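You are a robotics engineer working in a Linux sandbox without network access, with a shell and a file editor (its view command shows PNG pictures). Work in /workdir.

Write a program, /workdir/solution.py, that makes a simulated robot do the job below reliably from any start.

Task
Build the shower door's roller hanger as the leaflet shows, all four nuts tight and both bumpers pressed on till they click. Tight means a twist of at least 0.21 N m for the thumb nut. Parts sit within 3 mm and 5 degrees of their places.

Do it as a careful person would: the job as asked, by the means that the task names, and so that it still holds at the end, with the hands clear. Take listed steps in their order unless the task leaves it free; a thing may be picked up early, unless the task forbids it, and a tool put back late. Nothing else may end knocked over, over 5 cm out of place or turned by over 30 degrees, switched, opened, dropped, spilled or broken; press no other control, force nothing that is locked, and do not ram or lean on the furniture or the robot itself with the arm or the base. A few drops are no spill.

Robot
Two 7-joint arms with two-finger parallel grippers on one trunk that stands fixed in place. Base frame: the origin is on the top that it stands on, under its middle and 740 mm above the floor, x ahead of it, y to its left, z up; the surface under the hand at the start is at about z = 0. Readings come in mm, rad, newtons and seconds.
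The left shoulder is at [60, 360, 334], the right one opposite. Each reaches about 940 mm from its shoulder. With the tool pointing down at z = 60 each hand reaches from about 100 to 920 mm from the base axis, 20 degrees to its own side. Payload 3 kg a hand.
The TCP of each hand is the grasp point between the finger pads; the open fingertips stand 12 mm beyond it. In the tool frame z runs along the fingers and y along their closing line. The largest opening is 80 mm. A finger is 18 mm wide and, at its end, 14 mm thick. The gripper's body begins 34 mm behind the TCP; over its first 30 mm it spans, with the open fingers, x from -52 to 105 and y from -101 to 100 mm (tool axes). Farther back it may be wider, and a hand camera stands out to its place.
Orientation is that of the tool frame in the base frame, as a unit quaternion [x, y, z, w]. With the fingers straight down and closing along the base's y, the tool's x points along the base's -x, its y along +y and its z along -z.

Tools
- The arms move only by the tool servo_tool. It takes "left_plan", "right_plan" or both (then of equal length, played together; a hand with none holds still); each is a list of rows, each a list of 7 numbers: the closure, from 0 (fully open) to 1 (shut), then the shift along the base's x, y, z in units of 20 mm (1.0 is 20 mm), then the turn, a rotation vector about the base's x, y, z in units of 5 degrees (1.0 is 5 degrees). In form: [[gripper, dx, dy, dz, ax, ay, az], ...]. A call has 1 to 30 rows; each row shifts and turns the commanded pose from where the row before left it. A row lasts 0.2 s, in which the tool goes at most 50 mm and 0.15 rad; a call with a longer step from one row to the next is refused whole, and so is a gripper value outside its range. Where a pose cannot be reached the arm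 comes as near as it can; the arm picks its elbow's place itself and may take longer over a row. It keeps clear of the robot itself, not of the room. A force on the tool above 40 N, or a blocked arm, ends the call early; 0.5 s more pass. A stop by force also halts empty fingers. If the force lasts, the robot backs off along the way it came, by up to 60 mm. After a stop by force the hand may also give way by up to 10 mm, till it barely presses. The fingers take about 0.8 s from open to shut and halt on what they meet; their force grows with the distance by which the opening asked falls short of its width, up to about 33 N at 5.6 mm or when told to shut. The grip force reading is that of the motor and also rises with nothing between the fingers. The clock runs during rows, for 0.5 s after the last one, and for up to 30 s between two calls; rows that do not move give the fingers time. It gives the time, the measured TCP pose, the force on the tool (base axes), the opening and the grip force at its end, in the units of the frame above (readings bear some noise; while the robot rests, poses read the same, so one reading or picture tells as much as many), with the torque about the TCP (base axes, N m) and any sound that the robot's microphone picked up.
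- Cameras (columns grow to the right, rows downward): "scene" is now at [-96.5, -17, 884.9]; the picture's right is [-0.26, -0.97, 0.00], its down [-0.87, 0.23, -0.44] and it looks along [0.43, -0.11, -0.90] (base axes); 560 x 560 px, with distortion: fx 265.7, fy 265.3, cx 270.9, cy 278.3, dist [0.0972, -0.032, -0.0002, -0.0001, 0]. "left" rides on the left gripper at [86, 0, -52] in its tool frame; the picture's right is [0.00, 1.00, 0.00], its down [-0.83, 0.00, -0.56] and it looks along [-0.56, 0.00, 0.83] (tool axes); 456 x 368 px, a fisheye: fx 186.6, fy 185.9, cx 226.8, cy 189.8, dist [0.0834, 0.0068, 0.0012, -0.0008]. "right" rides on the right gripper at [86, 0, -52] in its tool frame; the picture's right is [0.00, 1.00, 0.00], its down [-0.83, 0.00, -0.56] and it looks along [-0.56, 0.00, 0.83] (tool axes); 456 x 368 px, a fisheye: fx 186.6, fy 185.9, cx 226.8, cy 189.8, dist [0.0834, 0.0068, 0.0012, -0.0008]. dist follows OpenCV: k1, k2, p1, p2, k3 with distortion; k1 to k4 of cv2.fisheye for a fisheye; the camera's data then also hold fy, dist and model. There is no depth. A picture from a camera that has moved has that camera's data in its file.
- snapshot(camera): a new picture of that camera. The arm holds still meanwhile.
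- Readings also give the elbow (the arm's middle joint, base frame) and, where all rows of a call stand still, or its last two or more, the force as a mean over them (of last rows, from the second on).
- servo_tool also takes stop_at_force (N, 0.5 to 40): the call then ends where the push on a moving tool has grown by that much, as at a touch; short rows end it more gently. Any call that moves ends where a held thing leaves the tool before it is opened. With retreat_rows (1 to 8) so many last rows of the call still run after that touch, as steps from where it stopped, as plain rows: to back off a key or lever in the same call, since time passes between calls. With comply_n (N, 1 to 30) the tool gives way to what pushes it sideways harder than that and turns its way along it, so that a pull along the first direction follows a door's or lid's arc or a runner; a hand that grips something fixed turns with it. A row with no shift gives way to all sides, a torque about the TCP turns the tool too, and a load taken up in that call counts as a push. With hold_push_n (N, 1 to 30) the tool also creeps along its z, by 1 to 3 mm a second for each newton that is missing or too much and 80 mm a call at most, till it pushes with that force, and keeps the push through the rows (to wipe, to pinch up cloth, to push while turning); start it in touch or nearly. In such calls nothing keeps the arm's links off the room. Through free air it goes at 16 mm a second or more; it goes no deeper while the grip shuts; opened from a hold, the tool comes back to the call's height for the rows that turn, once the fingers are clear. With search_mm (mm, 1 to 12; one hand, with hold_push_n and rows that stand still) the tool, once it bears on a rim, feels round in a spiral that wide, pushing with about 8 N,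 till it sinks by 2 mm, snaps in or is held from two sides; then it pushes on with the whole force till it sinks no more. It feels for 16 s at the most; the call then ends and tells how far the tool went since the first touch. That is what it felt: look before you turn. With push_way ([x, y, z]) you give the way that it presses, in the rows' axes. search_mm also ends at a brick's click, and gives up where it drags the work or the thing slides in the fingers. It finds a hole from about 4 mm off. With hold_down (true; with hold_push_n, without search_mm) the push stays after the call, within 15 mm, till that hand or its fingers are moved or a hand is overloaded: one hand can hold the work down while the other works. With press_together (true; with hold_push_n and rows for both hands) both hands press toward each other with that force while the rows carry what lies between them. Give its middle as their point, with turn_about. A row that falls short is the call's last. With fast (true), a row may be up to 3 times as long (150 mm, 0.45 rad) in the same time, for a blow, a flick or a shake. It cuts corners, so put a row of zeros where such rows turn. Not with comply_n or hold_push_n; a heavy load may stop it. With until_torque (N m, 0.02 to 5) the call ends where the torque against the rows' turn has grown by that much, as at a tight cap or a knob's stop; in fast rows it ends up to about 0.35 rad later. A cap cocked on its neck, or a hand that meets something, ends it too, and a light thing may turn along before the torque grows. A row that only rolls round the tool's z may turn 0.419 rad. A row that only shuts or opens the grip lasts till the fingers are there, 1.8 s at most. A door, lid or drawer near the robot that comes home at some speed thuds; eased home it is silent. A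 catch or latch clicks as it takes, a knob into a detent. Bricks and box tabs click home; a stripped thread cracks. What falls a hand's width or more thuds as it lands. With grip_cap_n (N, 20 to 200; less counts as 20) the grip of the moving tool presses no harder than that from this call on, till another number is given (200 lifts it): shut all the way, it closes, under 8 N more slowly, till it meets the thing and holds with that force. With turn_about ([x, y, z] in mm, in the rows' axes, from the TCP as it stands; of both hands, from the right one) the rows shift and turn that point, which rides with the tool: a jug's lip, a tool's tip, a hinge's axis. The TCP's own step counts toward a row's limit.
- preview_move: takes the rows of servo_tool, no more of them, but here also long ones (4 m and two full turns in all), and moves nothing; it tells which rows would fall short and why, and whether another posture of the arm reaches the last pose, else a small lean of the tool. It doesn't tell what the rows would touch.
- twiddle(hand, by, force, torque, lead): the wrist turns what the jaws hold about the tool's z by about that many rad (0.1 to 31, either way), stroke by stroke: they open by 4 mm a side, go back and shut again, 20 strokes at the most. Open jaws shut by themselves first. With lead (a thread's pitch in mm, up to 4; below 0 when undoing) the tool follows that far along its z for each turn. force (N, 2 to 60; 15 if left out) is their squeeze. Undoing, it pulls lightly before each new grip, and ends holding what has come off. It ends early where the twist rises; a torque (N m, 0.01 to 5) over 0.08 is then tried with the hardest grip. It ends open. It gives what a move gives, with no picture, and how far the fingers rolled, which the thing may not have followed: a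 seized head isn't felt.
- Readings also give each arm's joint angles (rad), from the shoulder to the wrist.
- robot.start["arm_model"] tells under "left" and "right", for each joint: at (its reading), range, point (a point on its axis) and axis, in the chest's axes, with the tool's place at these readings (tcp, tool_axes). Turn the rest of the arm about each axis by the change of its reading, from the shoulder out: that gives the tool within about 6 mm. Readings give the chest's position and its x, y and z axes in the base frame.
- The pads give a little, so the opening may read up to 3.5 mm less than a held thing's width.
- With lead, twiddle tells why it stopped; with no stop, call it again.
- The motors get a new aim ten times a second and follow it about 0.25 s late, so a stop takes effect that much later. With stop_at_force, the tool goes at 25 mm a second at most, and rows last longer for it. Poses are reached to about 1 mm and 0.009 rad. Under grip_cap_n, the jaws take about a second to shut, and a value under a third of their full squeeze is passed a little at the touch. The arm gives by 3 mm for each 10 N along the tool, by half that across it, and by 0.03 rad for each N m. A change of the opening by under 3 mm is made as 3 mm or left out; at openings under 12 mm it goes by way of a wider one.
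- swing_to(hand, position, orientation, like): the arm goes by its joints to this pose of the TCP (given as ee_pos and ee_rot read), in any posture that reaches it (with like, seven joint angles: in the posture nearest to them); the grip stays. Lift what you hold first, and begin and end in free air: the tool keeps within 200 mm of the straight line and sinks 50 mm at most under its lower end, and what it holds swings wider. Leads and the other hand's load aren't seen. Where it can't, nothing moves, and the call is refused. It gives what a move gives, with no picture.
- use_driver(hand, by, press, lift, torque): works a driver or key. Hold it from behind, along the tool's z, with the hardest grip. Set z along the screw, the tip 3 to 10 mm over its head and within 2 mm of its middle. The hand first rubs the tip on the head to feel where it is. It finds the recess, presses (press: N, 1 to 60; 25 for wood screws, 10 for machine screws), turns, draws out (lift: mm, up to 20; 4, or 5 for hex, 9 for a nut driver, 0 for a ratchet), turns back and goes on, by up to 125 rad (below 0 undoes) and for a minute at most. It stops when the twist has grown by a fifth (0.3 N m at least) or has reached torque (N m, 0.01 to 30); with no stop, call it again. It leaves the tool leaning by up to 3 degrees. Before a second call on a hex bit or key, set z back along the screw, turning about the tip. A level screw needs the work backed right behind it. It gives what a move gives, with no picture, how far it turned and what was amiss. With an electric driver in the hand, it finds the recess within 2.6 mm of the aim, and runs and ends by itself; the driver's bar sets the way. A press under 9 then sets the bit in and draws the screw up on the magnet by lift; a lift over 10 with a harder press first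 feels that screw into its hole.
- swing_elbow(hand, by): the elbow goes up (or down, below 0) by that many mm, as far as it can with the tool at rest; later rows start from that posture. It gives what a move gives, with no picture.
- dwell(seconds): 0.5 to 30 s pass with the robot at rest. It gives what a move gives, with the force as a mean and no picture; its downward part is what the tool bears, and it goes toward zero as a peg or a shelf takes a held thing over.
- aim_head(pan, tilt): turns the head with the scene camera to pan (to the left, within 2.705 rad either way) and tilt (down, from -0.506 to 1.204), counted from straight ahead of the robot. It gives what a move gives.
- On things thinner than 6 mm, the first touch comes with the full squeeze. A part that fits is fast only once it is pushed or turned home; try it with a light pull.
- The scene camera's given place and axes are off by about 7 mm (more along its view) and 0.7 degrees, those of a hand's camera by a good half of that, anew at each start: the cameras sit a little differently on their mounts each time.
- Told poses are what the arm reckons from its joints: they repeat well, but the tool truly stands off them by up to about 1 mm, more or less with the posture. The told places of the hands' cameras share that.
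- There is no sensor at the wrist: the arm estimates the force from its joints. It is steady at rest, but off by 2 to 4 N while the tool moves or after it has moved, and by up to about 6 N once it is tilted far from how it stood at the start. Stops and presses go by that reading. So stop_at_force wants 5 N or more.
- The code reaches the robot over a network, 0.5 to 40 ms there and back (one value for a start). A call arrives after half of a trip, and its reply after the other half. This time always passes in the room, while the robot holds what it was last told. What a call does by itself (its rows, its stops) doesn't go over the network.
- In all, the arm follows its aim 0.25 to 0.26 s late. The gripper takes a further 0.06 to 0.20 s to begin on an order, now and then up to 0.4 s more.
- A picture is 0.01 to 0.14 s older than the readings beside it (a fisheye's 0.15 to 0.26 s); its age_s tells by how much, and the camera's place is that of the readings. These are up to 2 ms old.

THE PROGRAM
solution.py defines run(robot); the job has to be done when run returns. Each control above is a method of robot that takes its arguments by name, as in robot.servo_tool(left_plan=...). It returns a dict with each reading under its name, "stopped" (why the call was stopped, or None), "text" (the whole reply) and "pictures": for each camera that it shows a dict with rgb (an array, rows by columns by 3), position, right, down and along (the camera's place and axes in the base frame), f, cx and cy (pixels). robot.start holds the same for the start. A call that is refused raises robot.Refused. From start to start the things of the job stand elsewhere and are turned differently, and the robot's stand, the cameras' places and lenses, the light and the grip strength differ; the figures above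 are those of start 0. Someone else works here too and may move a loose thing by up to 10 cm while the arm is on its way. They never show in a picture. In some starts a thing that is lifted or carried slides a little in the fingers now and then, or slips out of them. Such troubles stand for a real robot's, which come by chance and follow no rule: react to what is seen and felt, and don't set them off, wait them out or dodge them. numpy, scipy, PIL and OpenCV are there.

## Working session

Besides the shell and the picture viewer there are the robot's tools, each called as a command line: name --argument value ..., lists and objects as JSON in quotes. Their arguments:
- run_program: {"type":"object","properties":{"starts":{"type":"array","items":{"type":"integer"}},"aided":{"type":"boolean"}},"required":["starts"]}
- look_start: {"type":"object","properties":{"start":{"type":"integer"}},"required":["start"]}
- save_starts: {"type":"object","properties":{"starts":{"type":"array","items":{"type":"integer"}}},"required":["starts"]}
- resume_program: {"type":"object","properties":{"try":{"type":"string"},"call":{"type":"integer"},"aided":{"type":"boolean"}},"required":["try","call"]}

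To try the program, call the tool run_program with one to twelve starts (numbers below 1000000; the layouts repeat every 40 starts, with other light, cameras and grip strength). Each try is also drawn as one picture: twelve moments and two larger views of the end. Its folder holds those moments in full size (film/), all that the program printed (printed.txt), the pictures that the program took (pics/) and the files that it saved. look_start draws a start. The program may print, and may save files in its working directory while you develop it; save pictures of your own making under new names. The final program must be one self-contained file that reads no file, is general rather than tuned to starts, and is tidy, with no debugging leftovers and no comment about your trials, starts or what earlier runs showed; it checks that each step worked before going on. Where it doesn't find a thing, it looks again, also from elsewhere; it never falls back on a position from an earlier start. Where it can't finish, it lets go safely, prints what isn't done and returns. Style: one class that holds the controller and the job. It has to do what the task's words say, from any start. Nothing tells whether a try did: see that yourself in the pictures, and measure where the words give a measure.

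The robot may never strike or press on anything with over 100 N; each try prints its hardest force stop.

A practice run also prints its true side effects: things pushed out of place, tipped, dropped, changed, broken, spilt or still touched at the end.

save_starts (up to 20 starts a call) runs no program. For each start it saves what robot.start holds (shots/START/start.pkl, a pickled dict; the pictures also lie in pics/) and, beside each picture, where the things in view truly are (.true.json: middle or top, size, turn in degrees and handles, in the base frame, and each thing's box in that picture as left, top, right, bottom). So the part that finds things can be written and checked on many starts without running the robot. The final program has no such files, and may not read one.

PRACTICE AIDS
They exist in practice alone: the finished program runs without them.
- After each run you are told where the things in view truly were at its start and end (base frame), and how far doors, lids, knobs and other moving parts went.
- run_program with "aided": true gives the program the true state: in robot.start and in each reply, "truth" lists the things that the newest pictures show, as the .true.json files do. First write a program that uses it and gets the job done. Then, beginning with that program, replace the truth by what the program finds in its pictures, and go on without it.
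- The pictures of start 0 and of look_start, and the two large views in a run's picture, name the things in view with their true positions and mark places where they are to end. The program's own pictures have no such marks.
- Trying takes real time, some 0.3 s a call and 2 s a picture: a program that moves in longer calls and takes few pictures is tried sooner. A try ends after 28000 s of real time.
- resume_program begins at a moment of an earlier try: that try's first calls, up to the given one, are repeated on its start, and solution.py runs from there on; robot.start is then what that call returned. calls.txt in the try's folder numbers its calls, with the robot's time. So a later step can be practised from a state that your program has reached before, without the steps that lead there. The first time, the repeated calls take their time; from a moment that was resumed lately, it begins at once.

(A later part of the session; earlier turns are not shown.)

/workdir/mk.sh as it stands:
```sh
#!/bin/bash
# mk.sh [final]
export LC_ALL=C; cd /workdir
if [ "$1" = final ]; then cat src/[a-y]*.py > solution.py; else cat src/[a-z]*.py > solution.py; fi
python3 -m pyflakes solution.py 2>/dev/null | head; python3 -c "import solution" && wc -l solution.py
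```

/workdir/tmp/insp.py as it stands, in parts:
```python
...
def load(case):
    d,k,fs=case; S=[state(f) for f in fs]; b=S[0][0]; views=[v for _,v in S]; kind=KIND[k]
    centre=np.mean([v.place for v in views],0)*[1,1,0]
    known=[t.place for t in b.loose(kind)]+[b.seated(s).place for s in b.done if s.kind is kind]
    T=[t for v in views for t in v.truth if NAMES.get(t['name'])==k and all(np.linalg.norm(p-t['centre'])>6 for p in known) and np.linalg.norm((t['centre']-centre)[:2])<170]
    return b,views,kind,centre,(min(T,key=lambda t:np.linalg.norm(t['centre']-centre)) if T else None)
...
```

run_program --starts '[3,22]' --aided true

```text
start 3: the program ran to its end; ended at 758 s after 305 calls; force stops 0; side effects: none; picture: runs/034_start3/film.png
truly, at the start (base frame, mm): gasket strip middle [344.0, -148.0, 14.0], turned -118.0 degrees; clamp bar middle [406.0, -181.0, 15.0], turned -118.0 degrees; axle bush middle [383.0, 274.0, 10.0], turned 143.0 degrees; door roller middle [75.0, 85.0, 8.0], turned 134.0 degrees; thick washer middle [264.0, 388.0, 21.0], turned -58.0 degrees; pane sleeve middle [413.0, 498.0, 5.0], turned -76.0 degrees; axle bush middle [170.0, 136.0, 10.0], turned -73.0 degrees; door roller middle [317.0, 573.0, 8.0], turned 54.0 degrees; thick washer middle [295.0, 337.0, 21.0], turned -58.0 degrees; pane sleeve middle [202.0, 248.0, 5.0], turned 145.0 degrees; thumb nut middle [254.0, -90.0, 6.0], turned -7.0 degrees; thumb nut middle [156.0, 29.0, 6.0], turned -71.0 degrees; end bumper middle [449.0, -77.0, 9.0], turned -94.0 degrees; thumb nut middle [261.0, -242.0, 6.0], turned 71.0 degrees; thumb nut middle [396.0, 50.0, 6.0], turned -119.0 degrees; end bumper middle [120.0, -68.0, 9.0], turned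 -96.0 degrees
truly, at the end (base frame, mm): gasket strip middle [344.0, -148.0, 14.0], turned -118.0 degrees; clamp bar middle [406.0, -181.0, 15.0], turned -118.0 degrees; axle bush middle [383.0, 274.0, 10.0], turned 143.0 degrees; door roller middle [75.0, 85.0, 8.0], turned 134.0 degrees; thick washer middle [264.0, 388.0, 21.0], turned -58.0 degrees; pane sleeve middle [413.0, 498.0, 5.0], turned -76.0 degrees; axle bush middle [170.0, 136.0, 10.0], turned -73.0 degrees; thick washer middle [295.0, 337.0, 21.0], turned -58.0 degrees; pane sleeve middle [202.0, 248.0, 5.0], turned 145.0 degrees; thumb nut middle [254.0, -90.0, 6.0], turned -7.0 degrees; thumb nut middle [156.0, 29.0, 6.0], turned -71.0 degrees; end bumper middle [449.0, -77.0, 9.0], turned -94.0 degrees; thumb nut middle [261.0, -242.0, 6.0], turned 71.0 degrees; thumb nut middle [396.0, 50.0, 6.0], turned -119.0 degrees; end bumper middle [120.0, -68.0, 9.0], turned -96.0 degrees
23 rounds

start 22: the program ran to its end; ended at 768 s after 414 calls; force stops 0; side effects: none; picture: runs/034_start22/film.png
truly, at the start (base frame, mm): gasket strip middle [98.0, -182.0, 14.0], turned -130.0 degrees; clamp bar middle [152.0, -227.0, 15.0], turned -130.0 degrees; axle bush middle [612.0, 268.0, 10.0], turned 26.0 degrees; door roller middle [505.0, 149.0, 8.0], turned -68.0 degrees; thick washer middle [438.0, 52.0, 21.0], turned -127.0 degrees; pane sleeve middle [454.0, 331.0, 5.0], turned 65.0 degrees; axle bush middle [182.0, 165.0, 10.0], turned -111.0 degrees; door roller middle [323.0, 138.0, 8.0], turned 118.0 degrees; thick washer middle [402.0, 4.0, 21.0], turned -127.0 degrees; pane sleeve middle [271.0, 365.0, 5.0], turned 144.0 degrees; thumb nut middle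 [6.0, -188.0, 6.0], turned -13.0 degrees; thumb nut middle [-12.0, -95.0, 6.0], turned -12.0 degrees; end bumper middle [29.0, -141.0, 9.0], turned 83.0 degrees; thumb nut middle [288.0, -76.0, 6.0], turned -129.0 degrees; thumb nut middle [-112.0, 60.0, 6.0], turned -105.0 degrees; end bumper middle [11.0, 142.0, 9.0], turned -126.0 degrees
truly, at the end (base frame, mm): gasket strip middle [98.0, -182.0, 14.0], turned -130.0 degrees; clamp bar middle [152.0, -227.0, 15.0], turned -130.0 degrees; axle bush middle [612.0, 268.0, 10.0], turned 26.0 degrees; door roller middle [505.0, 149.0, 8.0], turned -68.0 degrees; thick washer middle [438.0, 52.0, 21.0], turned -127.0 degrees; pane sleeve middle [454.0, 331.0, 5.0], turned 65.0 degrees; axle bush middle [182.0, 165.0, 10.0], turned -111.0 degrees; door roller middle [323.0, 138.0, 8.0], turned 118.0 degrees; thick washer middle [402.0, 4.0, 21.0], turned -127.0 degrees; pane sleeve middle [271.0, 365.0, 5.0], turned 144.0 degrees; thumb nut middle [6.0, -188.0, 6.0], turned -13.0 degrees; thumb nut middle [-12.0, -95.0, 6.0], turned -12.0 degrees; end bumper middle [29.0, -141.0, 9.0], turned 83.0 degrees; thumb nut middle [288.0, -76.0, 6.0], turned -129.0 degrees; thumb nut middle [-112.0, 60.0, 6.0], turned -105.0 degrees; end bumper middle [11.0, 142.0, 9.0], turned -126.0 degrees
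25 rounds
```

```bash
cd /workdir && for s in 3 22; do grep -c "MISHAP\|REFUSED" runs/034_start$s/log.txt; grep -c "swing_elbow" runs/034_start$s/log.txt; done; python3 - <<'E'
import json,glob,numpy as np
for d in sorted(glob.glob('shots/*'),key=lambda s:int(s.split('/')[1])):
    T={}
    for f in glob.glob(d+'/pics/*.true.json'):
        j=json.load(open(f)); j=j if isinstance(j,list) else j.get('things',j)
        for t in j:
            c=t.get('centre') or t.get('middle')
            if c and c[0]<60 and abs(c[1])<220: T[tuple(np.round(c[:2]))]=t['name']
    if T: print(d,{(int(k[0]),int(k[1])):v for k,v in T.items()})
E
```

```text
0
12
0
11
shots/4 {(14, 144): 'door roller'}
shots/8 {(54, -195): 'thumb nut'}
shots/11 {(36, -212): 'thumb nut'}
shots/22 {(6, -188): 'thumb nut', (-12, -95): 'thumb nut', (29, -141): 'end bumper', (-112, 60): 'thumb nut', (11, 142): 'end bumper'}
shots/24 {(40, 188): 'door roller'}
```

```bash
cd /workdir && ./mk.sh final && cp solution.py tmp/final_035.py && rm -rf tmp/src_035 && cp -r src tmp/src_035 && python3 tmp/unused.py; awk 'length>120' solution.py | wc -l; df -h /workdir | tail -1
```

```text
1914 solution.py
unused def run
unused def __init__
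attrs never read set()
0
/dev/vda        252G  8.9G   73G  11% /
```

run_program --starts '[182,162,164,166,168,169,145,147,150,151,152,153]'

```text
start 182: the program ran to its end; ended at 1771 s after 1421 calls; force stops 2, the hardest at 40 N; side effects: none; picture: runs/035_start182/film.png
truly, at the start (base frame, mm): gasket strip middle [98.0, -182.0, 14.0], turned -130.0 degrees; clamp bar middle [152.0, -227.0, 15.0], turned -130.0 degrees; axle bush middle [612.0, 268.0, 10.0], turned 26.0 degrees; door roller middle [505.0, 149.0, 8.0], turned -68.0 degrees; thick washer middle [438.0, 52.0, 21.0], turned -127.0 degrees; pane sleeve middle [454.0, 331.0, 5.0], turned 65.0 degrees; axle bush middle [182.0, 165.0, 10.0], turned -111.0 degrees; door roller middle [323.0, 138.0, 8.0], turned 118.0 degrees; thick washer middle [402.0, 4.0, 21.0], turned -127.0 degrees; pane sleeve middle [271.0, 365.0, 5.0], turned 144.0 degrees; thumb nut middle [6.0, -188.0, 6.0], turned -14.0 degrees; thumb nut middle [-12.0, -95.0, 6.0], turned -12.0 degrees; end bumper middle [28.0, -141.0, 9.0], turned 83.0 degrees; thumb nut middle [288.0, -76.0, 6.0], turned -129.0 degrees; thumb nut middle [-112.0, 60.0, 6.0], turned -105.0 degrees; end bumper middle [11.0, 142.0, 9.0], turned -126.0 degrees
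truly, at the end (base frame, mm): gasket strip middle [173.0, 37.0, 10.0], turned -135.0 degrees; clamp bar middle [174.0, 38.0, 25.0], turned -135.0 degrees; door roller middle [265.0, 45.0, 19.0], turned -99.0 degrees; door roller middle [166.0, -54.0, 19.0], turned -167.0 degrees; thumb nut middle [206.0, 69.0, 34.0], turned 6.0 degrees; thumb nut middle [142.0, 5.0, 34.0], turned 12.0 degrees; end bumper middle [247.0, 110.0, 19.0], turned 43.0 degrees; thumb nut middle [265.0, 45.0, 39.0], turned 154.0 degrees; thumb nut middle [166.0, -54.0, 39.0], turned -157.0 degrees; end bumper middle [101.0, -36.0, 19.0], turned 108.0 degrees
Trouble: the clamp bar has tipped between the fingers.
The roller hanger is built.

start 162: the program ran to its end; ended at 1188 s after 797 calls; force stops 1, the hardest at 40 N; side effects: none; picture: runs/035_start162/film.png
truly, at the start (base frame, mm): gasket strip middle [326.0, -278.0, 14.0], turned -77.0 degrees; clamp bar middle [395.0, -262.0, 15.0], turned -77.0 degrees; axle bush middle [236.0, 424.0, 10.0], turned 21.0 degrees; door roller middle [424.0, 232.0, 8.0], turned 129.0 degrees; thick washer middle [360.0, 364.0, 21.0], turned -53.0 degrees; pane sleeve middle [92.0, 208.0, 5.0], turned 115.0 degrees; axle bush middle [311.0, 454.0, 10.0], turned -43.0 degrees; door roller middle [153.0, 130.0, 8.0], turned 79.0 degrees; thick washer middle [397.0, 316.0, 21.0], turned -53.0 degrees; pane sleeve middle [191.0, 50.0, 5.0], turned 91.0 degrees; thumb nut middle [167.0, -123.0, 6.0], turned -59.0 degrees; thumb nut middle [319.0, -128.0, 6.0], turned 107.0 degrees; end bumper middle [198.0, -252.0, 9.0], turned 143.0 degrees; thumb nut middle [430.0, -121.0, 6.0], turned 176.0 degrees; thumb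 nut middle [455.0, 48.0, 6.0], turned -35.0 degrees; end bumper middle [222.0, -180.0, 9.0], turned 19.0 degrees
truly, at the end (base frame, mm): gasket strip middle [297.0, 52.0, 10.0], turned -91.0 degrees; clamp bar middle [297.0, 52.0, 25.0], turned -91.0 degrees; door roller middle [357.0, 121.0, 19.0], turned 112.0 degrees; thick washer middle [354.0, -19.0, 30.0], turned -98.0 degrees; door roller middle [355.0, -19.0, 19.0], turned 108.0 degrees; thick washer middle [357.0, 120.0, 30.0], turned 6.0 degrees; thumb nut middle [296.0, 7.0, 34.0], turned -113.0 degrees; thumb nut middle [297.0, 97.0, 34.0], turned 83.0 degrees; end bumper middle [294.0, -51.0, 19.0], turned 133.0 degrees; thumb nut middle [357.0, 121.0, 39.0], turned 113.0 degrees; thumb nut middle [354.0, -19.0, 39.0], turned 24.0 degrees; end bumper middle [299.0, 155.0, 19.0], turned -14.0 degrees
The roller hanger is built.

start 164: the program ran to its end; ended at 1315 s after 873 calls; force stops 0; side effects: none; picture: runs/035_start164/film.png
truly, at the start (base frame, mm): gasket strip middle [337.0, -242.0, 14.0], turned -80.0 degrees; clamp bar middle [406.0, -230.0, 15.0], turned -80.0 degrees; door roller middle [225.0, 243.0, 8.0], turned 54.0 degrees; thick washer middle [351.0, 372.0, 21.0], turned -125.0 degrees; pane sleeve middle [363.0, 438.0, 5.0], turned -137.0 degrees; axle bush middle [403.0, 114.0, 10.0], turned 95.0 degrees; door roller middle [14.0, 144.0, 8.0], turned 116.0 degrees; thick washer middle [317.0, 323.0, 21.0], turned -125.0 degrees; pane sleeve middle [289.0, 432.0, 5.0], turned -30.0 degrees; thumb nut middle [194.0, -116.0, 6.0], turned 81.0 degrees; thumb nut middle [106.0, -73.0, 6.0], turned 153.0 degrees; end bumper middle [325.0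, -101.0, 9.0], turned -76.0 degrees; thumb nut middle [164.0, 78.0, 6.0], turned -84.0 degrees; thumb nut middle [493.0, -203.0, 6.0], turned 1.0 degrees; end bumper middle [160.0, 19.0, 9.0], turned -49.0 degrees; leaflet middle [582.0, 95.0, 133.0], turned -92.0 degrees
truly, at the end (base frame, mm): gasket strip middle [246.0, 53.0, 10.0], turned -91.0 degrees; clamp bar middle [246.0, 53.0, 25.0], turned -91.0 degrees; door roller middle [307.0, 121.0, 19.0], turned 107.0 degrees; thick washer middle [304.0, -19.0, 30.0], turned -127.0 degrees; door roller middle [303.0, -18.0, 19.0], turned 54.0 degrees; thick washer middle [307.0, 121.0, 30.0], turned -83.0 degrees; thumb nut middle [303.0, -18.0, 39.0], turned 56.0 degrees; thumb nut middle [245.0, 8.0, 34.0], turned 179.0 degrees; end bumper middle [244.0, -50.0, 19.0], turned 146.0 degrees; thumb nut middle [247.0, 98.0, 34.0], turned -119.0 degrees; thumb nut middle [307.0, 121.0, 39.0], turned 61.0 degrees; end bumper middle [249.0, 156.0, 19.0], turned 132.0 degrees
Trouble: the bush slipped out of the fingers.
The roller hanger is built.

start 166: the program ran to its end; ended at 1104 s after 763 calls; force stops 0; side effects: none; picture: runs/035_start166/film.png
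truly, at the start (base frame, mm): gasket strip middle [391.0, -214.0, 14.0], turned -110.0 degrees; clamp bar middle [457.0, -238.0, 15.0], turned -110.0 degrees; axle bush middle [308.0, 298.0, 10.0], turned 125.0 degrees; door roller middle [334.0, 492.0, 8.0], turned -124.0 degrees; thick washer middle [480.0, 299.0, 21.0], turned -55.0 degrees; pane sleeve middle [259.0, 213.0, 5.0], turned -125.0 degrees; axle bush middle [517.0, 418.0, 10.0], turned 9.0 degrees; door roller middle [205.0, 232.0, 8.0], turned 88.0 degrees; thick washer middle [515.0, 250.0, 21.0], turned -55.0 degrees; pane sleeve middle [356.0, 232.0, 5.0], turned 149.0 degrees; thumb nut middle [450.0, 120.0, 6.0], turned -108.0 degrees; thumb nut middle [444.0, -65.0, 6.0], turned -25.0 degrees; end bumper middle [241.0, -129.0, 9.0], turned 94.0 degrees; thumb nut middle [260.0, -273.0, 6.0], turned -14.0 degrees; thumb nut middle [203.0, 77.0, 6.0], turned 180.0 degrees; end bumper middle [212.0, -278.0, 9.0], turned 79.0 degrees
truly, at the end (base frame, mm): gasket strip middle [296.0, 50.0, 10.0], turned -90.0 degrees; clamp bar middle [297.0, 51.0, 25.0], turned -91.0 degrees; door roller middle [354.0, -20.0, 19.0], turned -169.0 degrees; thick washer middle [356.0, 120.0, 30.0], turned -57.0 degrees; door roller middle [357.0, 120.0, 19.0], turned 131.0 degrees; thumb nut middle [297.0, 96.0, 34.0], turned -129.0 degrees; thumb nut middle [355.0, -20.0, 39.0], turned 21.0 degrees; end bumper middle [298.0, 154.0, 19.0], turned 73.0 degrees; thumb nut middle [296.0, 6.0, 34.0], turned -30.0 degrees; thumb nut middle [357.0, 120.0, 39.0], turned 6.0 degrees; end bumper middle [295.0, -52.0, 19.0], turned 104.0 degrees
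The roller hanger is built.

start 168: the program ran to its end; ended at 1228 s after 815 calls; force stops 0; side effects: none; picture: runs/035_start168/film.png
truly, at the start (base frame, mm): gasket strip middle [339.0, -68.0, 14.0], turned -102.0 degrees; clamp bar middle [407.0, -83.0, 15.0], turned -102.0 degrees; axle bush middle [463.0, 206.0, 10.0], turned -115.0 degrees; door roller middle [255.0, 394.0, 8.0], turned -80.0 degrees; thick washer middle [492.0, 435.0, 21.0], turned -82.0 degrees; pane sleeve middle [428.0, 537.0, 5.0], turned -172.0 degrees; axle bush middle [482.0, 117.0, 10.0], turned -33.0 degrees; door roller middle [303.0, 473.0, 8.0], turned 34.0 degrees; thick washer middle [500.0, 376.0, 21.0], turned -82.0 degrees; thumb nut middle [146.0, -149.0, 6.0], turned 103.0 degrees; thumb nut middle [415.0, -250.0, 6.0], turned 94.0 degrees; end bumper middle [219.0, -80.0, 9.0], turned 20.0 degrees; thumb nut middle [452.0, 66.0, 6.0], turned 11.0 degrees; thumb nut middle [54.0, -195.0, 6.0], turned -59.0 degrees; end bumper middle [508.0, -43.0, 9.0], turned 151.0 degrees; leaflet middle [652.0, 39.0, 133.0], turned -91.0 degrees
truly, at the end (base frame, mm): gasket strip middle [295.0, 151.0, 10.0], turned -93.0 degrees; clamp bar middle [295.0, 151.0, 25.0], turned -93.0 degrees; door roller middle [357.0, 218.0, 19.0], turned 38.0 degrees; thick washer middle [357.0, 218.0, 30.0], turned -84.0 degrees; door roller middle [351.0, 79.0, 19.0], turned -28.0 degrees; thick washer middle [351.0, 79.0, 30.0], turned -69.0 degrees; thumb nut middle [297.0, 196.0, 34.0], turned 147.0 degrees; thumb nut middle [351.0, 78.0, 39.0], turned 125.0 degrees; end bumper middle [300.0, 254.0, 19.0], turned -31.0 degrees; thumb nut middle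 [357.0, 218.0, 39.0], turned -11.0 degrees; thumb nut middle [293.0, 106.0, 34.0], turned -136.0 degrees; end bumper middle [291.0, 48.0, 19.0], turned 150.0 degrees
Trouble: the nut slipped out of the fingers.
Trouble: the nut slipped out of the fingers.
Trouble: the fingers did not close on the nut.
The roller hanger is built.

start 169: the program ran to its end; ended at 1078 s after 744 calls; force stops 0; side effects: none; picture: runs/035_start169/film.png
truly, at the start (base frame, mm): gasket strip middle [391.0, -254.0, 14.0], turned -76.0 degrees; clamp bar middle [459.0, -238.0, 15.0], turned -76.0 degrees; axle bush middle [280.0, 355.0, 10.0], turned -45.0 degrees; door roller middle [450.0, 19.0, 8.0], turned 151.0 degrees; thick washer middle [445.0, 309.0, 21.0], turned -101.0 degrees; pane sleeve middle [178.0, 175.0, 5.0], turned -97.0 degrees; axle bush middle [417.0, 176.0, 10.0], turned 58.0 degrees; door roller middle [260.0, 232.0, 8.0], turned 62.0 degrees; thick washer middle [433.0, 250.0, 21.0], turned -101.0 degrees; pane sleeve middle [458.0, 170.0, 5.0], turned 5.0 degrees; thumb nut middle [450.0, -105.0, 6.0], turned 39.0 degrees; thumb nut middle [313.0, -272.0, 6.0], turned 103.0 degrees; end bumper middle [149.0, -142.0, 9.0], turned -51.0 degrees; thumb nut middle [187.0, 130.0, 6.0], turned -33.0 degrees; thumb nut middle [558.0, -230.0, 6.0], turned 84.0 degrees; end bumper middle [521.0, -146.0, 9.0], turned -10.0 degrees
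truly, at the end (base frame, mm): gasket strip middle [297.0, 51.0, 10.0], turned -91.0 degrees; clamp bar middle [298.0, 51.0, 25.0], turned -91.0 degrees; door roller middle [356.0, -20.0, 19.0], turned -135.0 degrees; thick washer middle [356.0, -20.0, 30.0], turned -102.0 degrees; door roller middle [357.0, 120.0, 19.0], turned 121.0 degrees; thick washer middle [358.0, 120.0, 30.0], turned -27.0 degrees; thumb nut middle [356.0, -20.0, 39.0], turned 96.0 degrees; thumb nut middle [297.0, 6.0, 34.0], turned 66.0 degrees; end bumper middle [299.0, 154.0, 19.0], turned -34.0 degrees; thumb nut middle [358.0, 120.0, 39.0], turned -8.0 degrees; thumb nut middle [298.0, 96.0, 34.0], turned 129.0 degrees; end bumper middle [296.0, -52.0, 19.0], turned 8.0 degrees
The roller hanger is built.

start 145: the program ran to its end; ended at 1109 s after 754 calls; force stops 0; side effects: none; picture: runs/035_start145/film.png
truly, at the start (base frame, mm): gasket strip middle [417.0, -273.0, 14.0], turned -94.0 degrees; clamp bar middle [487.0, -277.0, 15.0], turned -94.0 degrees; axle bush middle [176.0, -24.0, 10.0], turned 168.0 degrees; door roller middle [391.0, 391.0, 8.0], turned 58.0 degrees; thick washer middle [462.0, 275.0, 21.0], turned -76.0 degrees; pane sleeve middle [307.0, 157.0, 5.0], turned 67.0 degrees; axle bush middle [469.0, -96.0, 10.0], turned 34.0 degrees; door roller middle [473.0, 73.0, 8.0], turned 9.0 degrees; thick washer middle [476.0, 217.0, 21.0], turned -76.0 degrees; pane sleeve middle [335.0, 201.0, 5.0], turned 99.0 degrees; thumb nut middle [258.0, -178.0, 6.0], turned 171.0 degrees; thumb nut middle [370.0, -164.0, 6.0], turned 55.0 degrees; end bumper middle [312.0, -322.0, 9.0], turned 151.0 degrees; thumb nut middle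 [223.0, -110.0, 6.0], turned -40.0 degrees; thumb nut middle [226.0, 28.0, 6.0], turned 111.0 degrees; end bumper middle [202.0, -208.0, 9.0], turned 174.0 degrees
truly, at the end (base frame, mm): gasket strip middle [296.0, 1.0, 10.0], turned -92.0 degrees; clamp bar middle [295.0, 2.0, 25.0], turned -92.0 degrees; door roller middle [352.0, -70.0, 19.0], turned 72.0 degrees; thick washer middle [352.0, -70.0, 30.0], turned -18.0 degrees; door roller middle [356.0, 70.0, 19.0], turned 7.0 degrees; thick washer middle [356.0, 70.0, 30.0], turned -123.0 degrees; thumb nut middle [294.0, -44.0, 34.0], turned 132.0 degrees; thumb nut middle [356.0, 70.0, 39.0], turned 38.0 degrees; end bumper middle [292.0, -102.0, 19.0], turned 146.0 degrees; thumb nut middle [352.0, -70.0, 39.0], turned -74.0 degrees; thumb nut middle [296.0, 46.0, 34.0], turned 130.0 degrees; end bumper middle [298.0, 104.0, 19.0], turned 178.0 degrees
The roller hanger is built.

start 147: the program ran to its end; ended at 1214 s after 864 calls; force stops 0; side effects: none; picture: runs/035_start147/film.png
truly, at the start (base frame, mm): gasket strip middle [447.0, -250.0, 14.0], turned -83.0 degrees; clamp bar middle [516.0, -242.0, 15.0], turned -83.0 degrees; axle bush middle [221.0, 374.0, 10.0], turned -170.0 degrees; door roller middle [487.0, 254.0, 8.0], turned -124.0 degrees; thick washer middle [368.0, 177.0, 21.0], turned -58.0 degrees; pane sleeve middle [373.0, 341.0, 5.0], turned 110.0 degrees; axle bush middle [105.0, -20.0, 10.0], turned -114.0 degrees; door roller middle [305.0, 267.0, 8.0], turned -134.0 degrees; thick washer middle [400.0, 126.0, 21.0], turned -58.0 degrees; pane sleeve middle [255.0, 138.0, 5.0], turned -170.0 degrees; thumb nut middle [365.0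, -472.0, 6.0], turned 29.0 degrees; thumb nut middle [72.0, -194.0, 6.0], turned 20.0 degrees; end bumper middle [213.0, -283.0, 9.0], turned -176.0 degrees; thumb nut middle [217.0, -349.0, 6.0], turned -151.0 degrees; thumb nut middle [482.0, -20.0, 6.0], turned -99.0 degrees; end bumper middle [169.0, -195.0, 9.0], turned -40.0 degrees
truly, at the end (base frame, mm): gasket strip middle [296.0, -49.0, 10.0], turned -92.0 degrees; clamp bar middle [295.0, -49.0, 25.0], turned -92.0 degrees; door roller middle [353.0, -120.0, 19.0], turned -109.0 degrees; thick washer middle [352.0, -120.0, 30.0], turned -74.0 degrees; door roller middle [357.0, 20.0, 19.0], turned 164.0 degrees; thick washer middle [357.0, 19.0, 30.0], turned -105.0 degrees; thumb nut middle [352.0, -121.0, 39.0], turned 29.0 degrees; thumb nut middle [297.0, -4.0, 34.0], turned 28.0 degrees; end bumper middle [299.0, 54.0, 19.0], turned 94.0 degrees; thumb nut middle [294.0, -94.0, 34.0], turned 129.0 degrees; thumb nut middle [357.0, 19.0, 39.0], turned -116.0 degrees; end bumper middle [292.0, -152.0, 19.0], turned -149.0 degrees
The roller hanger is built.

start 150: the program ran to its end; ended at 1254 s after 849 calls; force stops 1, the hardest at 40 N; side effects: none; picture: runs/035_start150/film.png
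truly, at the start (base frame, mm): gasket strip middle [411.0, -280.0, 14.0], turned -57.0 degrees; clamp bar middle [469.0, -242.0, 15.0], turned -57.0 degrees; axle bush middle [235.0, 245.0, 10.0], turned 158.0 degrees; door roller middle [154.0, -40.0, 8.0], turned -21.0 degrees; thick washer middle [507.0, 224.0, 21.0], turned -97.0 degrees; pane sleeve middle [456.0, 367.0, 5.0], turned -150.0 degrees; axle bush middle [381.0, 243.0, 10.0], turned 180.0 degrees; door roller middle [236.0, 443.0, 8.0], turned 6.0 degrees; thick washer middle [500.0, 164.0, 21.0], turned -97.0 degrees; pane sleeve middle [382.0, 337.0, 5.0], turned -123.0 degrees; thumb nut middle [164.0, -274.0, 6.0], turned 1.0 degrees; thumb nut middle [228.0, -177.0, 6.0], turned 152.0 degrees; end bumper middle [176.0, -181.0, 9.0], turned -58.0 degrees; thumb nut middle [193.0, 31.0, 6.0], turned -95.0 degrees; thumb nut middle [485.0, -38.0, 6.0], turned 147.0 degrees; end bumper middle [315.0, -358.0, 9.0], turned -133.0 degrees
truly, at the end (base frame, mm): gasket strip middle [297.0, 52.0, 10.0], turned -92.0 degrees; clamp bar middle [296.0, 51.0, 25.0], turned -91.0 degrees; door roller middle [357.0, 120.0, 19.0], turned -23.0 degrees; thick washer middle [353.0, -20.0, 30.0], turned -84.0 degrees; door roller middle [353.0, -20.0, 19.0], turned -73.0 degrees; thick washer middle [357.0, 119.0, 30.0], turned -114.0 degrees; thumb nut middle [295.0, 6.0, 34.0], turned -49.0 degrees; thumb nut middle [298.0, 96.0, 34.0], turned 130.0 degrees; end bumper middle [293.0, -52.0, 19.0], turned 180.0 degrees; thumb nut middle [353.0, -20.0, 39.0], turned -82.0 degrees; thumb nut middle [358.0, 119.0, 39.0], turned 119.0 degrees; end bumper middle [300.0, 154.0, 19.0], turned 103.0 degrees
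Trouble: the roller slipped out of the fingers.
The roller hanger is built.

start 151: the program ran to its end; ended at 1174 s after 856 calls; force stops 0; side effects: none; picture: runs/035_start151/film.png
truly, at the start (base frame, mm): gasket strip middle [424.0, -286.0, 14.0], turned -77.0 degrees; clamp bar middle [492.0, -271.0, 15.0], turned -77.0 degrees; axle bush middle [163.0, -51.0, 10.0], turned 73.0 degrees; door roller middle [468.0, 61.0, 8.0], turned -137.0 degrees; thick washer middle [341.0, 237.0, 21.0], turned -61.0 degrees; pane sleeve middle [336.0, 306.0, 5.0], turned -26.0 degrees; axle bush middle [234.0, 140.0, 10.0], turned -109.0 degrees; door roller middle [145.0, 197.0, 8.0], turned 68.0 degrees; thick washer middle [370.0, 185.0, 21.0], turned -61.0 degrees; pane sleeve middle [461.0, 378.0, 5.0], turned 46.0 degrees; thumb nut middle [451.0, -113.0, 6.0], turned 148.0 degrees; thumb nut middle [353.0, -357.0, 6.0], turned 51.0 degrees; end bumper middle [150.0, -188.0, 9.0], turned 34.0 degrees; thumb nut middle [506.0, -141.0, 6.0], turned 66.0 degrees; thumb nut middle [235.0, -111.0, 6.0], turned 33.0 degrees; end bumper middle [211.0, -43.0, 9.0], turned -144.0 degrees
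truly, at the end (base frame, mm): gasket strip middle [288.0, -41.0, 10.0], turned -96.0 degrees; clamp bar middle [289.0, -42.0, 25.0], turned -96.0 degrees; door roller middle [354.0, 23.0, 19.0], turned 159.0 degrees; thick washer middle [341.0, -117.0, 30.0], turned -110.0 degrees; door roller middle [341.0, -117.0, 19.0], turned 32.0 degrees; thick washer middle [354.0, 23.0, 30.0], turned -7.0 degrees; thumb nut middle [354.0, 22.0, 39.0], turned 171.0 degrees; thumb nut middle [284.0, -87.0, 34.0], turned 121.0 degrees; end bumper middle [298.0, 61.0, 19.0], turned 10.0 degrees; thumb nut middle [341.0, -117.0, 39.0], turned 49.0 degrees; thumb nut middle [293.0, 3.0, 34.0], turned -76.0 degrees; end bumper middle [279.0, -144.0, 19.0], turned -56.0 degrees
Trouble: the right nut (clamp studs) does not go on.
The roller hanger is built.

start 152: the program ran to its end; ended at 1253 s after 939 calls; force stops 0; side effects: none; picture: runs/035_start152/film.png
truly, at the start (base frame, mm): gasket strip middle [374.0, -364.0, 14.0], turned -80.0 degrees; clamp bar middle [443.0, -352.0, 15.0], turned -80.0 degrees; axle bush middle [206.0, 8.0, 10.0], turned -21.0 degrees; door roller middle [214.0, -154.0, 8.0], turned -171.0 degrees; thick washer middle [369.0, 224.0, 21.0], turned -105.0 degrees; pane sleeve middle [168.0, 259.0, 5.0], turned 1.0 degrees; axle bush middle [195.0, 122.0, 10.0], turned -100.0 degrees; door roller middle [418.0, 318.0, 8.0], turned 68.0 degrees; thick washer middle [353.0, 166.0, 21.0], turned -105.0 degrees; pane sleeve middle [149.0, 202.0, 5.0], turned 129.0 degrees; thumb nut middle [420.0, -193.0, 6.0], turned 69.0 degrees; thumb nut middle [210.0, -233.0, 6.0], turned 125.0 degrees; end bumper middle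 [367.0, -498.0, 9.0], turned -174.0 degrees; thumb nut middle [138.0, -116.0, 6.0], turned -168.0 degrees; thumb nut middle [600.0, -313.0, 6.0], turned -89.0 degrees; end bumper middle [450.0, -90.0, 9.0], turned 29.0 degrees
truly, at the end (base frame, mm): gasket strip middle [294.0, -47.0, 10.0], turned -92.0 degrees; clamp bar middle [294.0, -47.0, 25.0], turned -92.0 degrees; door roller middle [352.0, -118.0, 19.0], turned 157.0 degrees; thick washer middle [352.0, -118.0, 30.0], turned -91.0 degrees; door roller middle [355.0, 21.0, 19.0], turned 7.0 degrees; thick washer middle [355.0, 21.0, 30.0], turned -107.0 degrees; thumb nut middle [352.0, -119.0, 39.0], turned 78.0 degrees; thumb nut middle [296.0, -2.0, 34.0], turned 114.0 degrees; end bumper middle [298.0, 56.0, 19.0], turned -81.0 degrees; thumb nut middle [293.0, -92.0, 34.0], turned 135.0 degrees; thumb nut middle [356.0, 21.0, 39.0], turned -34.0 degrees; end bumper middle [292.0, -150.0, 19.0], turned 180.0 degrees
The roller hanger is built.

start 153: the program ran to its end; ended at 1118 s after 840 calls; force stops 0; side effects: none; picture: runs/035_start153/film.png
truly, at the start (base frame, mm): gasket strip middle [365.0, -241.0, 14.0], turned -70.0 degrees; clamp bar middle [431.0, -217.0, 15.0], turned -70.0 degrees; axle bush middle [194.0, 226.0, 10.0], turned -68.0 degrees; door roller middle [126.0, 186.0, 8.0], turned -106.0 degrees; thick washer middle [468.0, 330.0, 21.0], turned -102.0 degrees; pane sleeve middle [392.0, 232.0, 5.0], turned -124.0 degrees; axle bush middle [482.0, 428.0, 10.0], turned -72.0 degrees; thick washer middle [456.0, 271.0, 21.0], turned -102.0 degrees; pane sleeve middle [172.0, 30.0, 5.0], turned 97.0 degrees; thumb nut middle [202.0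, 92.0, 6.0], turned 82.0 degrees; thumb nut middle [433.0, 72.0, 6.0], turned -180.0 degrees; end bumper middle [234.0, -281.0, 9.0], turned 162.0 degrees; thumb nut middle [169.0, -92.0, 6.0], turned -27.0 degrees; thumb nut middle [286.0, -155.0, 6.0], turned 154.0 degrees; end bumper middle [73.0, -137.0, 9.0], turned 32.0 degrees; leaflet middle [628.0, 102.0, 133.0], turned -96.0 degrees
truly, at the end (base frame, mm): gasket strip middle [296.0, 50.0, 10.0], turned -91.0 degrees; clamp bar middle [297.0, 49.0, 25.0], turned -91.0 degrees; door roller middle [357.0, 120.0, 19.0], turned -62.0 degrees; thick washer middle [358.0, 118.0, 30.0], turned -133.0 degrees; door roller middle [354.0, -21.0, 19.0], turned -37.0 degrees; thick washer middle [354.0, -21.0, 30.0], turned -73.0 degrees; thumb nut middle [298.0, 95.0, 34.0], turned 120.0 degrees; thumb nut middle [358.0, 119.0, 39.0], turned 119.0 degrees; end bumper middle [294.0, -53.0, 19.0], turned 133.0 degrees; thumb nut middle [296.0, 5.0, 34.0], turned -125.0 degrees; thumb nut middle [354.0, -21.0, 39.0], turned 56.0 degrees; end bumper middle [299.0, 153.0, 19.0], turned -40.0 degrees
The roller hanger is built.
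```

```bash
cd /workdir; ls runs/035_start162; head -5 runs/035_start162/calls.txt; for s in 182 162 150; do echo == $s; grep -n -i "40\|force" runs/035_start$s/calls.txt | grep -i "stop\|force" | grep -v "as was asked" | head -10; done
```

```text
calls.txt
film
film.png
pics
printed.txt
solution.py
1 0.9 s servo_tool
2 1.6 s servo_tool
3 2.3 s preview_move
4 8.3 s servo_tool
5 8.4 s preview_move
== 182
== 162
== 150
```

View /workdir/runs/035_start151/film.png

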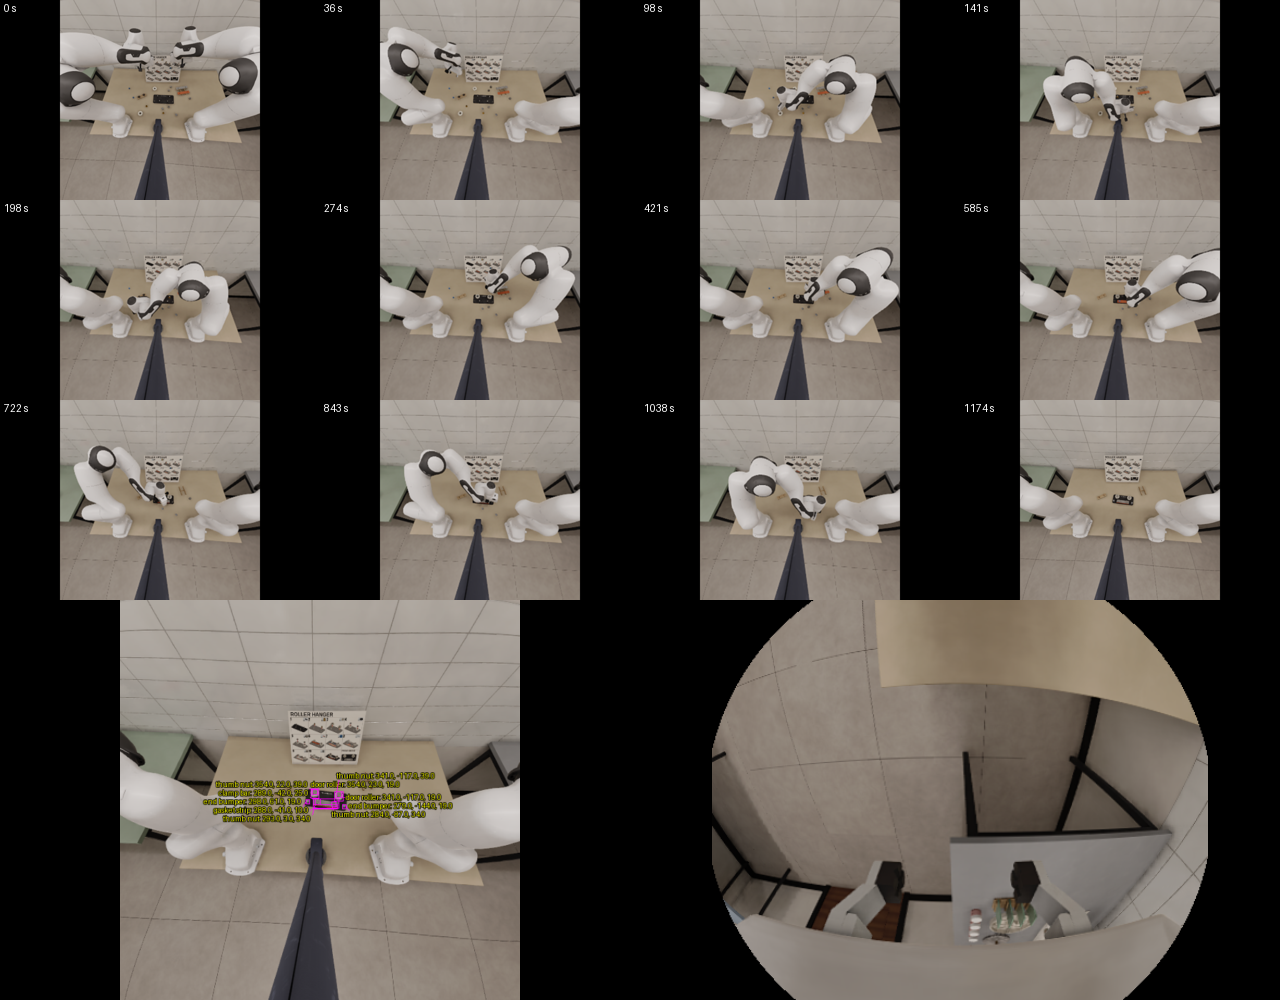

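```bash
cd /workdir && ./mk.sh && cut -d' ' -f4- runs/035_start162/calls.txt | sort | uniq -c
```

```text
1998 solution.py
     81 dwell
     75 preview_move
    551 servo_tool
     81 snapshot
      5 swing_to
      4 twiddle
```

run_program --starts '[162,150,151,182]' --aided true

```text
start 162: the program ran to its end; ended at 1271 s after 851 calls; force stops 0; side effects: none; picture: runs/036_start162/film.png
truly, at the start (base frame, mm): gasket strip middle [326.0, -278.0, 14.0], turned -77.0 degrees; clamp bar middle [395.0, -262.0, 15.0], turned -77.0 degrees; axle bush middle [236.0, 424.0, 10.0], turned 21.0 degrees; door roller middle [424.0, 232.0, 8.0], turned 129.0 degrees; thick washer middle [360.0, 364.0, 21.0], turned -53.0 degrees; pane sleeve middle [92.0, 208.0, 5.0], turned 115.0 degrees; axle bush middle [311.0, 454.0, 10.0], turned -43.0 degrees; door roller middle [153.0, 130.0, 8.0], turned 79.0 degrees; thick washer middle [397.0, 316.0, 21.0], turned -53.0 degrees; pane sleeve middle [191.0, 50.0, 5.0], turned 91.0 degrees; thumb nut middle [167.0, -123.0, 6.0], turned -59.0 degrees; thumb nut middle [319.0, -128.0, 6.0], turned 107.0 degrees; end bumper middle [198.0, -252.0, 9.0], turned 143.0 degrees; thumb nut middle [430.0, -121.0, 6.0], turned 176.0 degrees; thumb nut middle [455.0, 48.0, 6.0], turned -35.0 degrees; end bumper middle [222.0, -180.0, 9.0], turned 19.0 degrees
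truly, at the end (base frame, mm): gasket strip middle [298.0, 52.0, 10.0], turned -92.0 degrees; clamp bar middle [298.0, 53.0, 25.0], turned -92.0 degrees; door roller middle [358.0, 121.0, 19.0], turned 113.0 degrees; thick washer middle [354.0, -19.0, 30.0], turned -86.0 degrees; door roller middle [354.0, -19.0, 19.0], turned 79.0 degrees; thick washer middle [359.0, 120.0, 30.0], turned -10.0 degrees; thumb nut middle [296.0, 7.0, 34.0], turned -106.0 degrees; thumb nut middle [299.0, 97.0, 34.0], turned 80.0 degrees; end bumper middle [294.0, -51.0, 19.0], turned 117.0 degrees; thumb nut middle [359.0, 120.0, 39.0], turned -171.0 degrees; thumb nut middle [354.0, -20.0, 39.0], turned 25.0 degrees; end bumper middle [301.0, 155.0, 19.0], turned -31.0 degrees
Trouble: the fingers do not get down round the bumper.
The roller hanger is built.
t 1271.5 calls 851 previews 83 looks 89 cpu 69

start 150: the program ran to its end; ended at 1366 s after 918 calls; force stops 0; side effects: none; picture: runs/036_start150/film.png
truly, at the start (base frame, mm): gasket strip middle [411.0, -280.0, 14.0], turned -57.0 degrees; clamp bar middle [469.0, -242.0, 15.0], turned -57.0 degrees; axle bush middle [235.0, 245.0, 10.0], turned 158.0 degrees; door roller middle [154.0, -40.0, 8.0], turned -21.0 degrees; thick washer middle [507.0, 224.0, 21.0], turned -97.0 degrees; pane sleeve middle [456.0, 367.0, 5.0], turned -150.0 degrees; axle bush middle [381.0, 243.0, 10.0], turned 180.0 degrees; door roller middle [236.0, 443.0, 8.0], turned 6.0 degrees; thick washer middle [500.0, 164.0, 21.0], turned -97.0 degrees; pane sleeve middle [382.0, 337.0, 5.0], turned -123.0 degrees; thumb nut middle [164.0, -274.0, 6.0], turned 1.0 degrees; thumb nut middle [228.0, -177.0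, 6.0], turned 152.0 degrees; end bumper middle [176.0, -181.0, 9.0], turned -58.0 degrees; thumb nut middle [193.0, 31.0, 6.0], turned -95.0 degrees; thumb nut middle [485.0, -38.0, 6.0], turned 147.0 degrees; end bumper middle [315.0, -358.0, 9.0], turned -133.0 degrees
truly, at the end (base frame, mm): gasket strip middle [295.0, 55.0, 10.0], turned -93.0 degrees; clamp bar middle [295.0, 54.0, 25.0], turned -94.0 degrees; door roller middle [350.0, -19.0, 19.0], turned -68.0 degrees; thick washer middle [350.0, -20.0, 30.0], turned -25.0 degrees; door roller middle [358.0, 120.0, 19.0], turned 18.0 degrees; thumb nut middle [293.0, 9.0, 34.0], turned -66.0 degrees; thumb nut middle [298.0, 99.0, 34.0], turned 128.0 degrees; end bumper middle [289.0, -49.0, 19.0], turned -28.0 degrees; thumb nut middle [350.0, -19.0, 39.0], turned -85.0 degrees; thumb nut middle [359.0, 120.0, 39.0], turned 118.0 degrees
Trouble: the bumper slipped out of the fingers.
Trouble: the right arm was stopped on its way.
The roller hanger is built.
t 1366.4 calls 918 previews 92 looks 102 cpu 85

start 151: the program ran to its end; ended at 1081 s after 802 calls; force stops 0; side effects: none; picture: runs/036_start151/film.png
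truly, at the start (base frame, mm): gasket strip middle [424.0, -286.0, 14.0], turned -77.0 degrees; clamp bar middle [492.0, -271.0, 15.0], turned -77.0 degrees; axle bush middle [163.0, -51.0, 10.0], turned 73.0 degrees; door roller middle [468.0, 61.0, 8.0], turned -137.0 degrees; thick washer middle [341.0, 237.0, 21.0], turned -61.0 degrees; pane sleeve middle [336.0, 306.0, 5.0], turned -26.0 degrees; axle bush middle [234.0, 140.0, 10.0], turned -109.0 degrees; door roller middle [145.0, 197.0, 8.0], turned 68.0 degrees; thick washer middle [370.0, 185.0, 21.0], turned -61.0 degrees; pane sleeve middle [461.0, 378.0, 5.0], turned 46.0 degrees; thumb nut middle [451.0, -113.0, 6.0], turned 148.0 degrees; thumb nut middle [353.0, -357.0, 6.0], turned 51.0 degrees; end bumper middle [150.0, -188.0, 9.0], turned 34.0 degrees; thumb nut middle [506.0, -141.0, 6.0], turned 66.0 degrees; thumb nut middle [235.0, -111.0, 6.0], turned 33.0 degrees; end bumper middle [211.0, -43.0, 9.0], turned -144.0 degrees
truly, at the end (base frame, mm): gasket strip middle [298.0, -49.0, 10.0], turned -91.0 degrees; clamp bar middle [298.0, -48.0, 25.0], turned -91.0 degrees; door roller middle [358.0, 21.0, 19.0], turned -152.0 degrees; thick washer middle [356.0, -119.0, 30.0], turned -101.0 degrees; door roller middle [356.0, -118.0, 19.0], turned 37.0 degrees; thick washer middle [358.0, 20.0, 30.0], turned -2.0 degrees; thumb nut middle [358.0, 21.0, 39.0], turned 177.0 degrees; thumb nut middle [297.0, -93.0, 34.0], turned -15.0 degrees; end bumper middle [300.0, 55.0, 19.0], turned 5.0 degrees; thumb nut middle [356.0, -119.0, 39.0], turned 65.0 degrees; thumb nut middle [299.0, -3.0, 34.0], turned -15.0 degrees; end bumper middle [296.0, -151.0, 19.0], turned -139.0 degrees
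Trouble: the sleeve slipped out of the fingers.
The roller hanger is built.
t 1081.1 calls 802 previews 124 looks 82 cpu 48

start 182: the program ran to its end; ended at 1607 s after 1269 calls; force stops 0; side effects: none; picture: runs/036_start182/film.png
truly, at the start (base frame, mm): gasket strip middle [98.0, -182.0, 14.0], turned -130.0 degrees; clamp bar middle [152.0, -227.0, 15.0], turned -130.0 degrees; axle bush middle [612.0, 268.0, 10.0], turned 26.0 degrees; door roller middle [505.0, 149.0, 8.0], turned -68.0 degrees; thick washer middle [438.0, 52.0, 21.0], turned -127.0 degrees; pane sleeve middle [454.0, 331.0, 5.0], turned 65.0 degrees; axle bush middle [182.0, 165.0, 10.0], turned -111.0 degrees; door roller middle [323.0, 138.0, 8.0], turned 118.0 degrees; thick washer middle [402.0, 4.0, 21.0], turned -127.0 degrees; pane sleeve middle [271.0, 365.0, 5.0], turned 144.0 degrees; thumb nut middle [6.0, -188.0, 6.0], turned -14.0 degrees; thumb nut middle [-12.0, -95.0, 6.0], turned -12.0 degrees; end bumper middle [28.0, -141.0, 9.0], turned 83.0 degrees; thumb nut middle [288.0, -76.0, 6.0], turned -129.0 degrees; thumb nut middle [-112.0, 60.0, 6.0], turned -105.0 degrees; end bumper middle [11.0, 142.0, 9.0], turned -126.0 degrees
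truly, at the end (base frame, mm): gasket strip middle [173.0, 38.0, 10.0], turned -135.0 degrees; clamp bar middle [175.0, 38.0, 25.0], turned -135.0 degrees; door roller middle [265.0, 46.0, 19.0], turned -98.0 degrees; door roller middle [165.0, -54.0, 19.0], turned -167.0 degrees; thumb nut middle [206.0, 69.0, 34.0], turned 37.0 degrees; thumb nut middle [142.0, 6.0, 34.0], turned -126.0 degrees; end bumper middle [247.0, 110.0, 19.0], turned 20.0 degrees; thumb nut middle [265.0, 45.0, 39.0], turned -178.0 degrees; thumb nut middle [166.0, -54.0, 39.0], turned -110.0 degrees; end bumper middle [101.0, -35.0, 19.0], turned -11.0 degrees
The roller hanger is built.
t 1607.0 calls 1269 previews 129 looks 90 cpu 83
```

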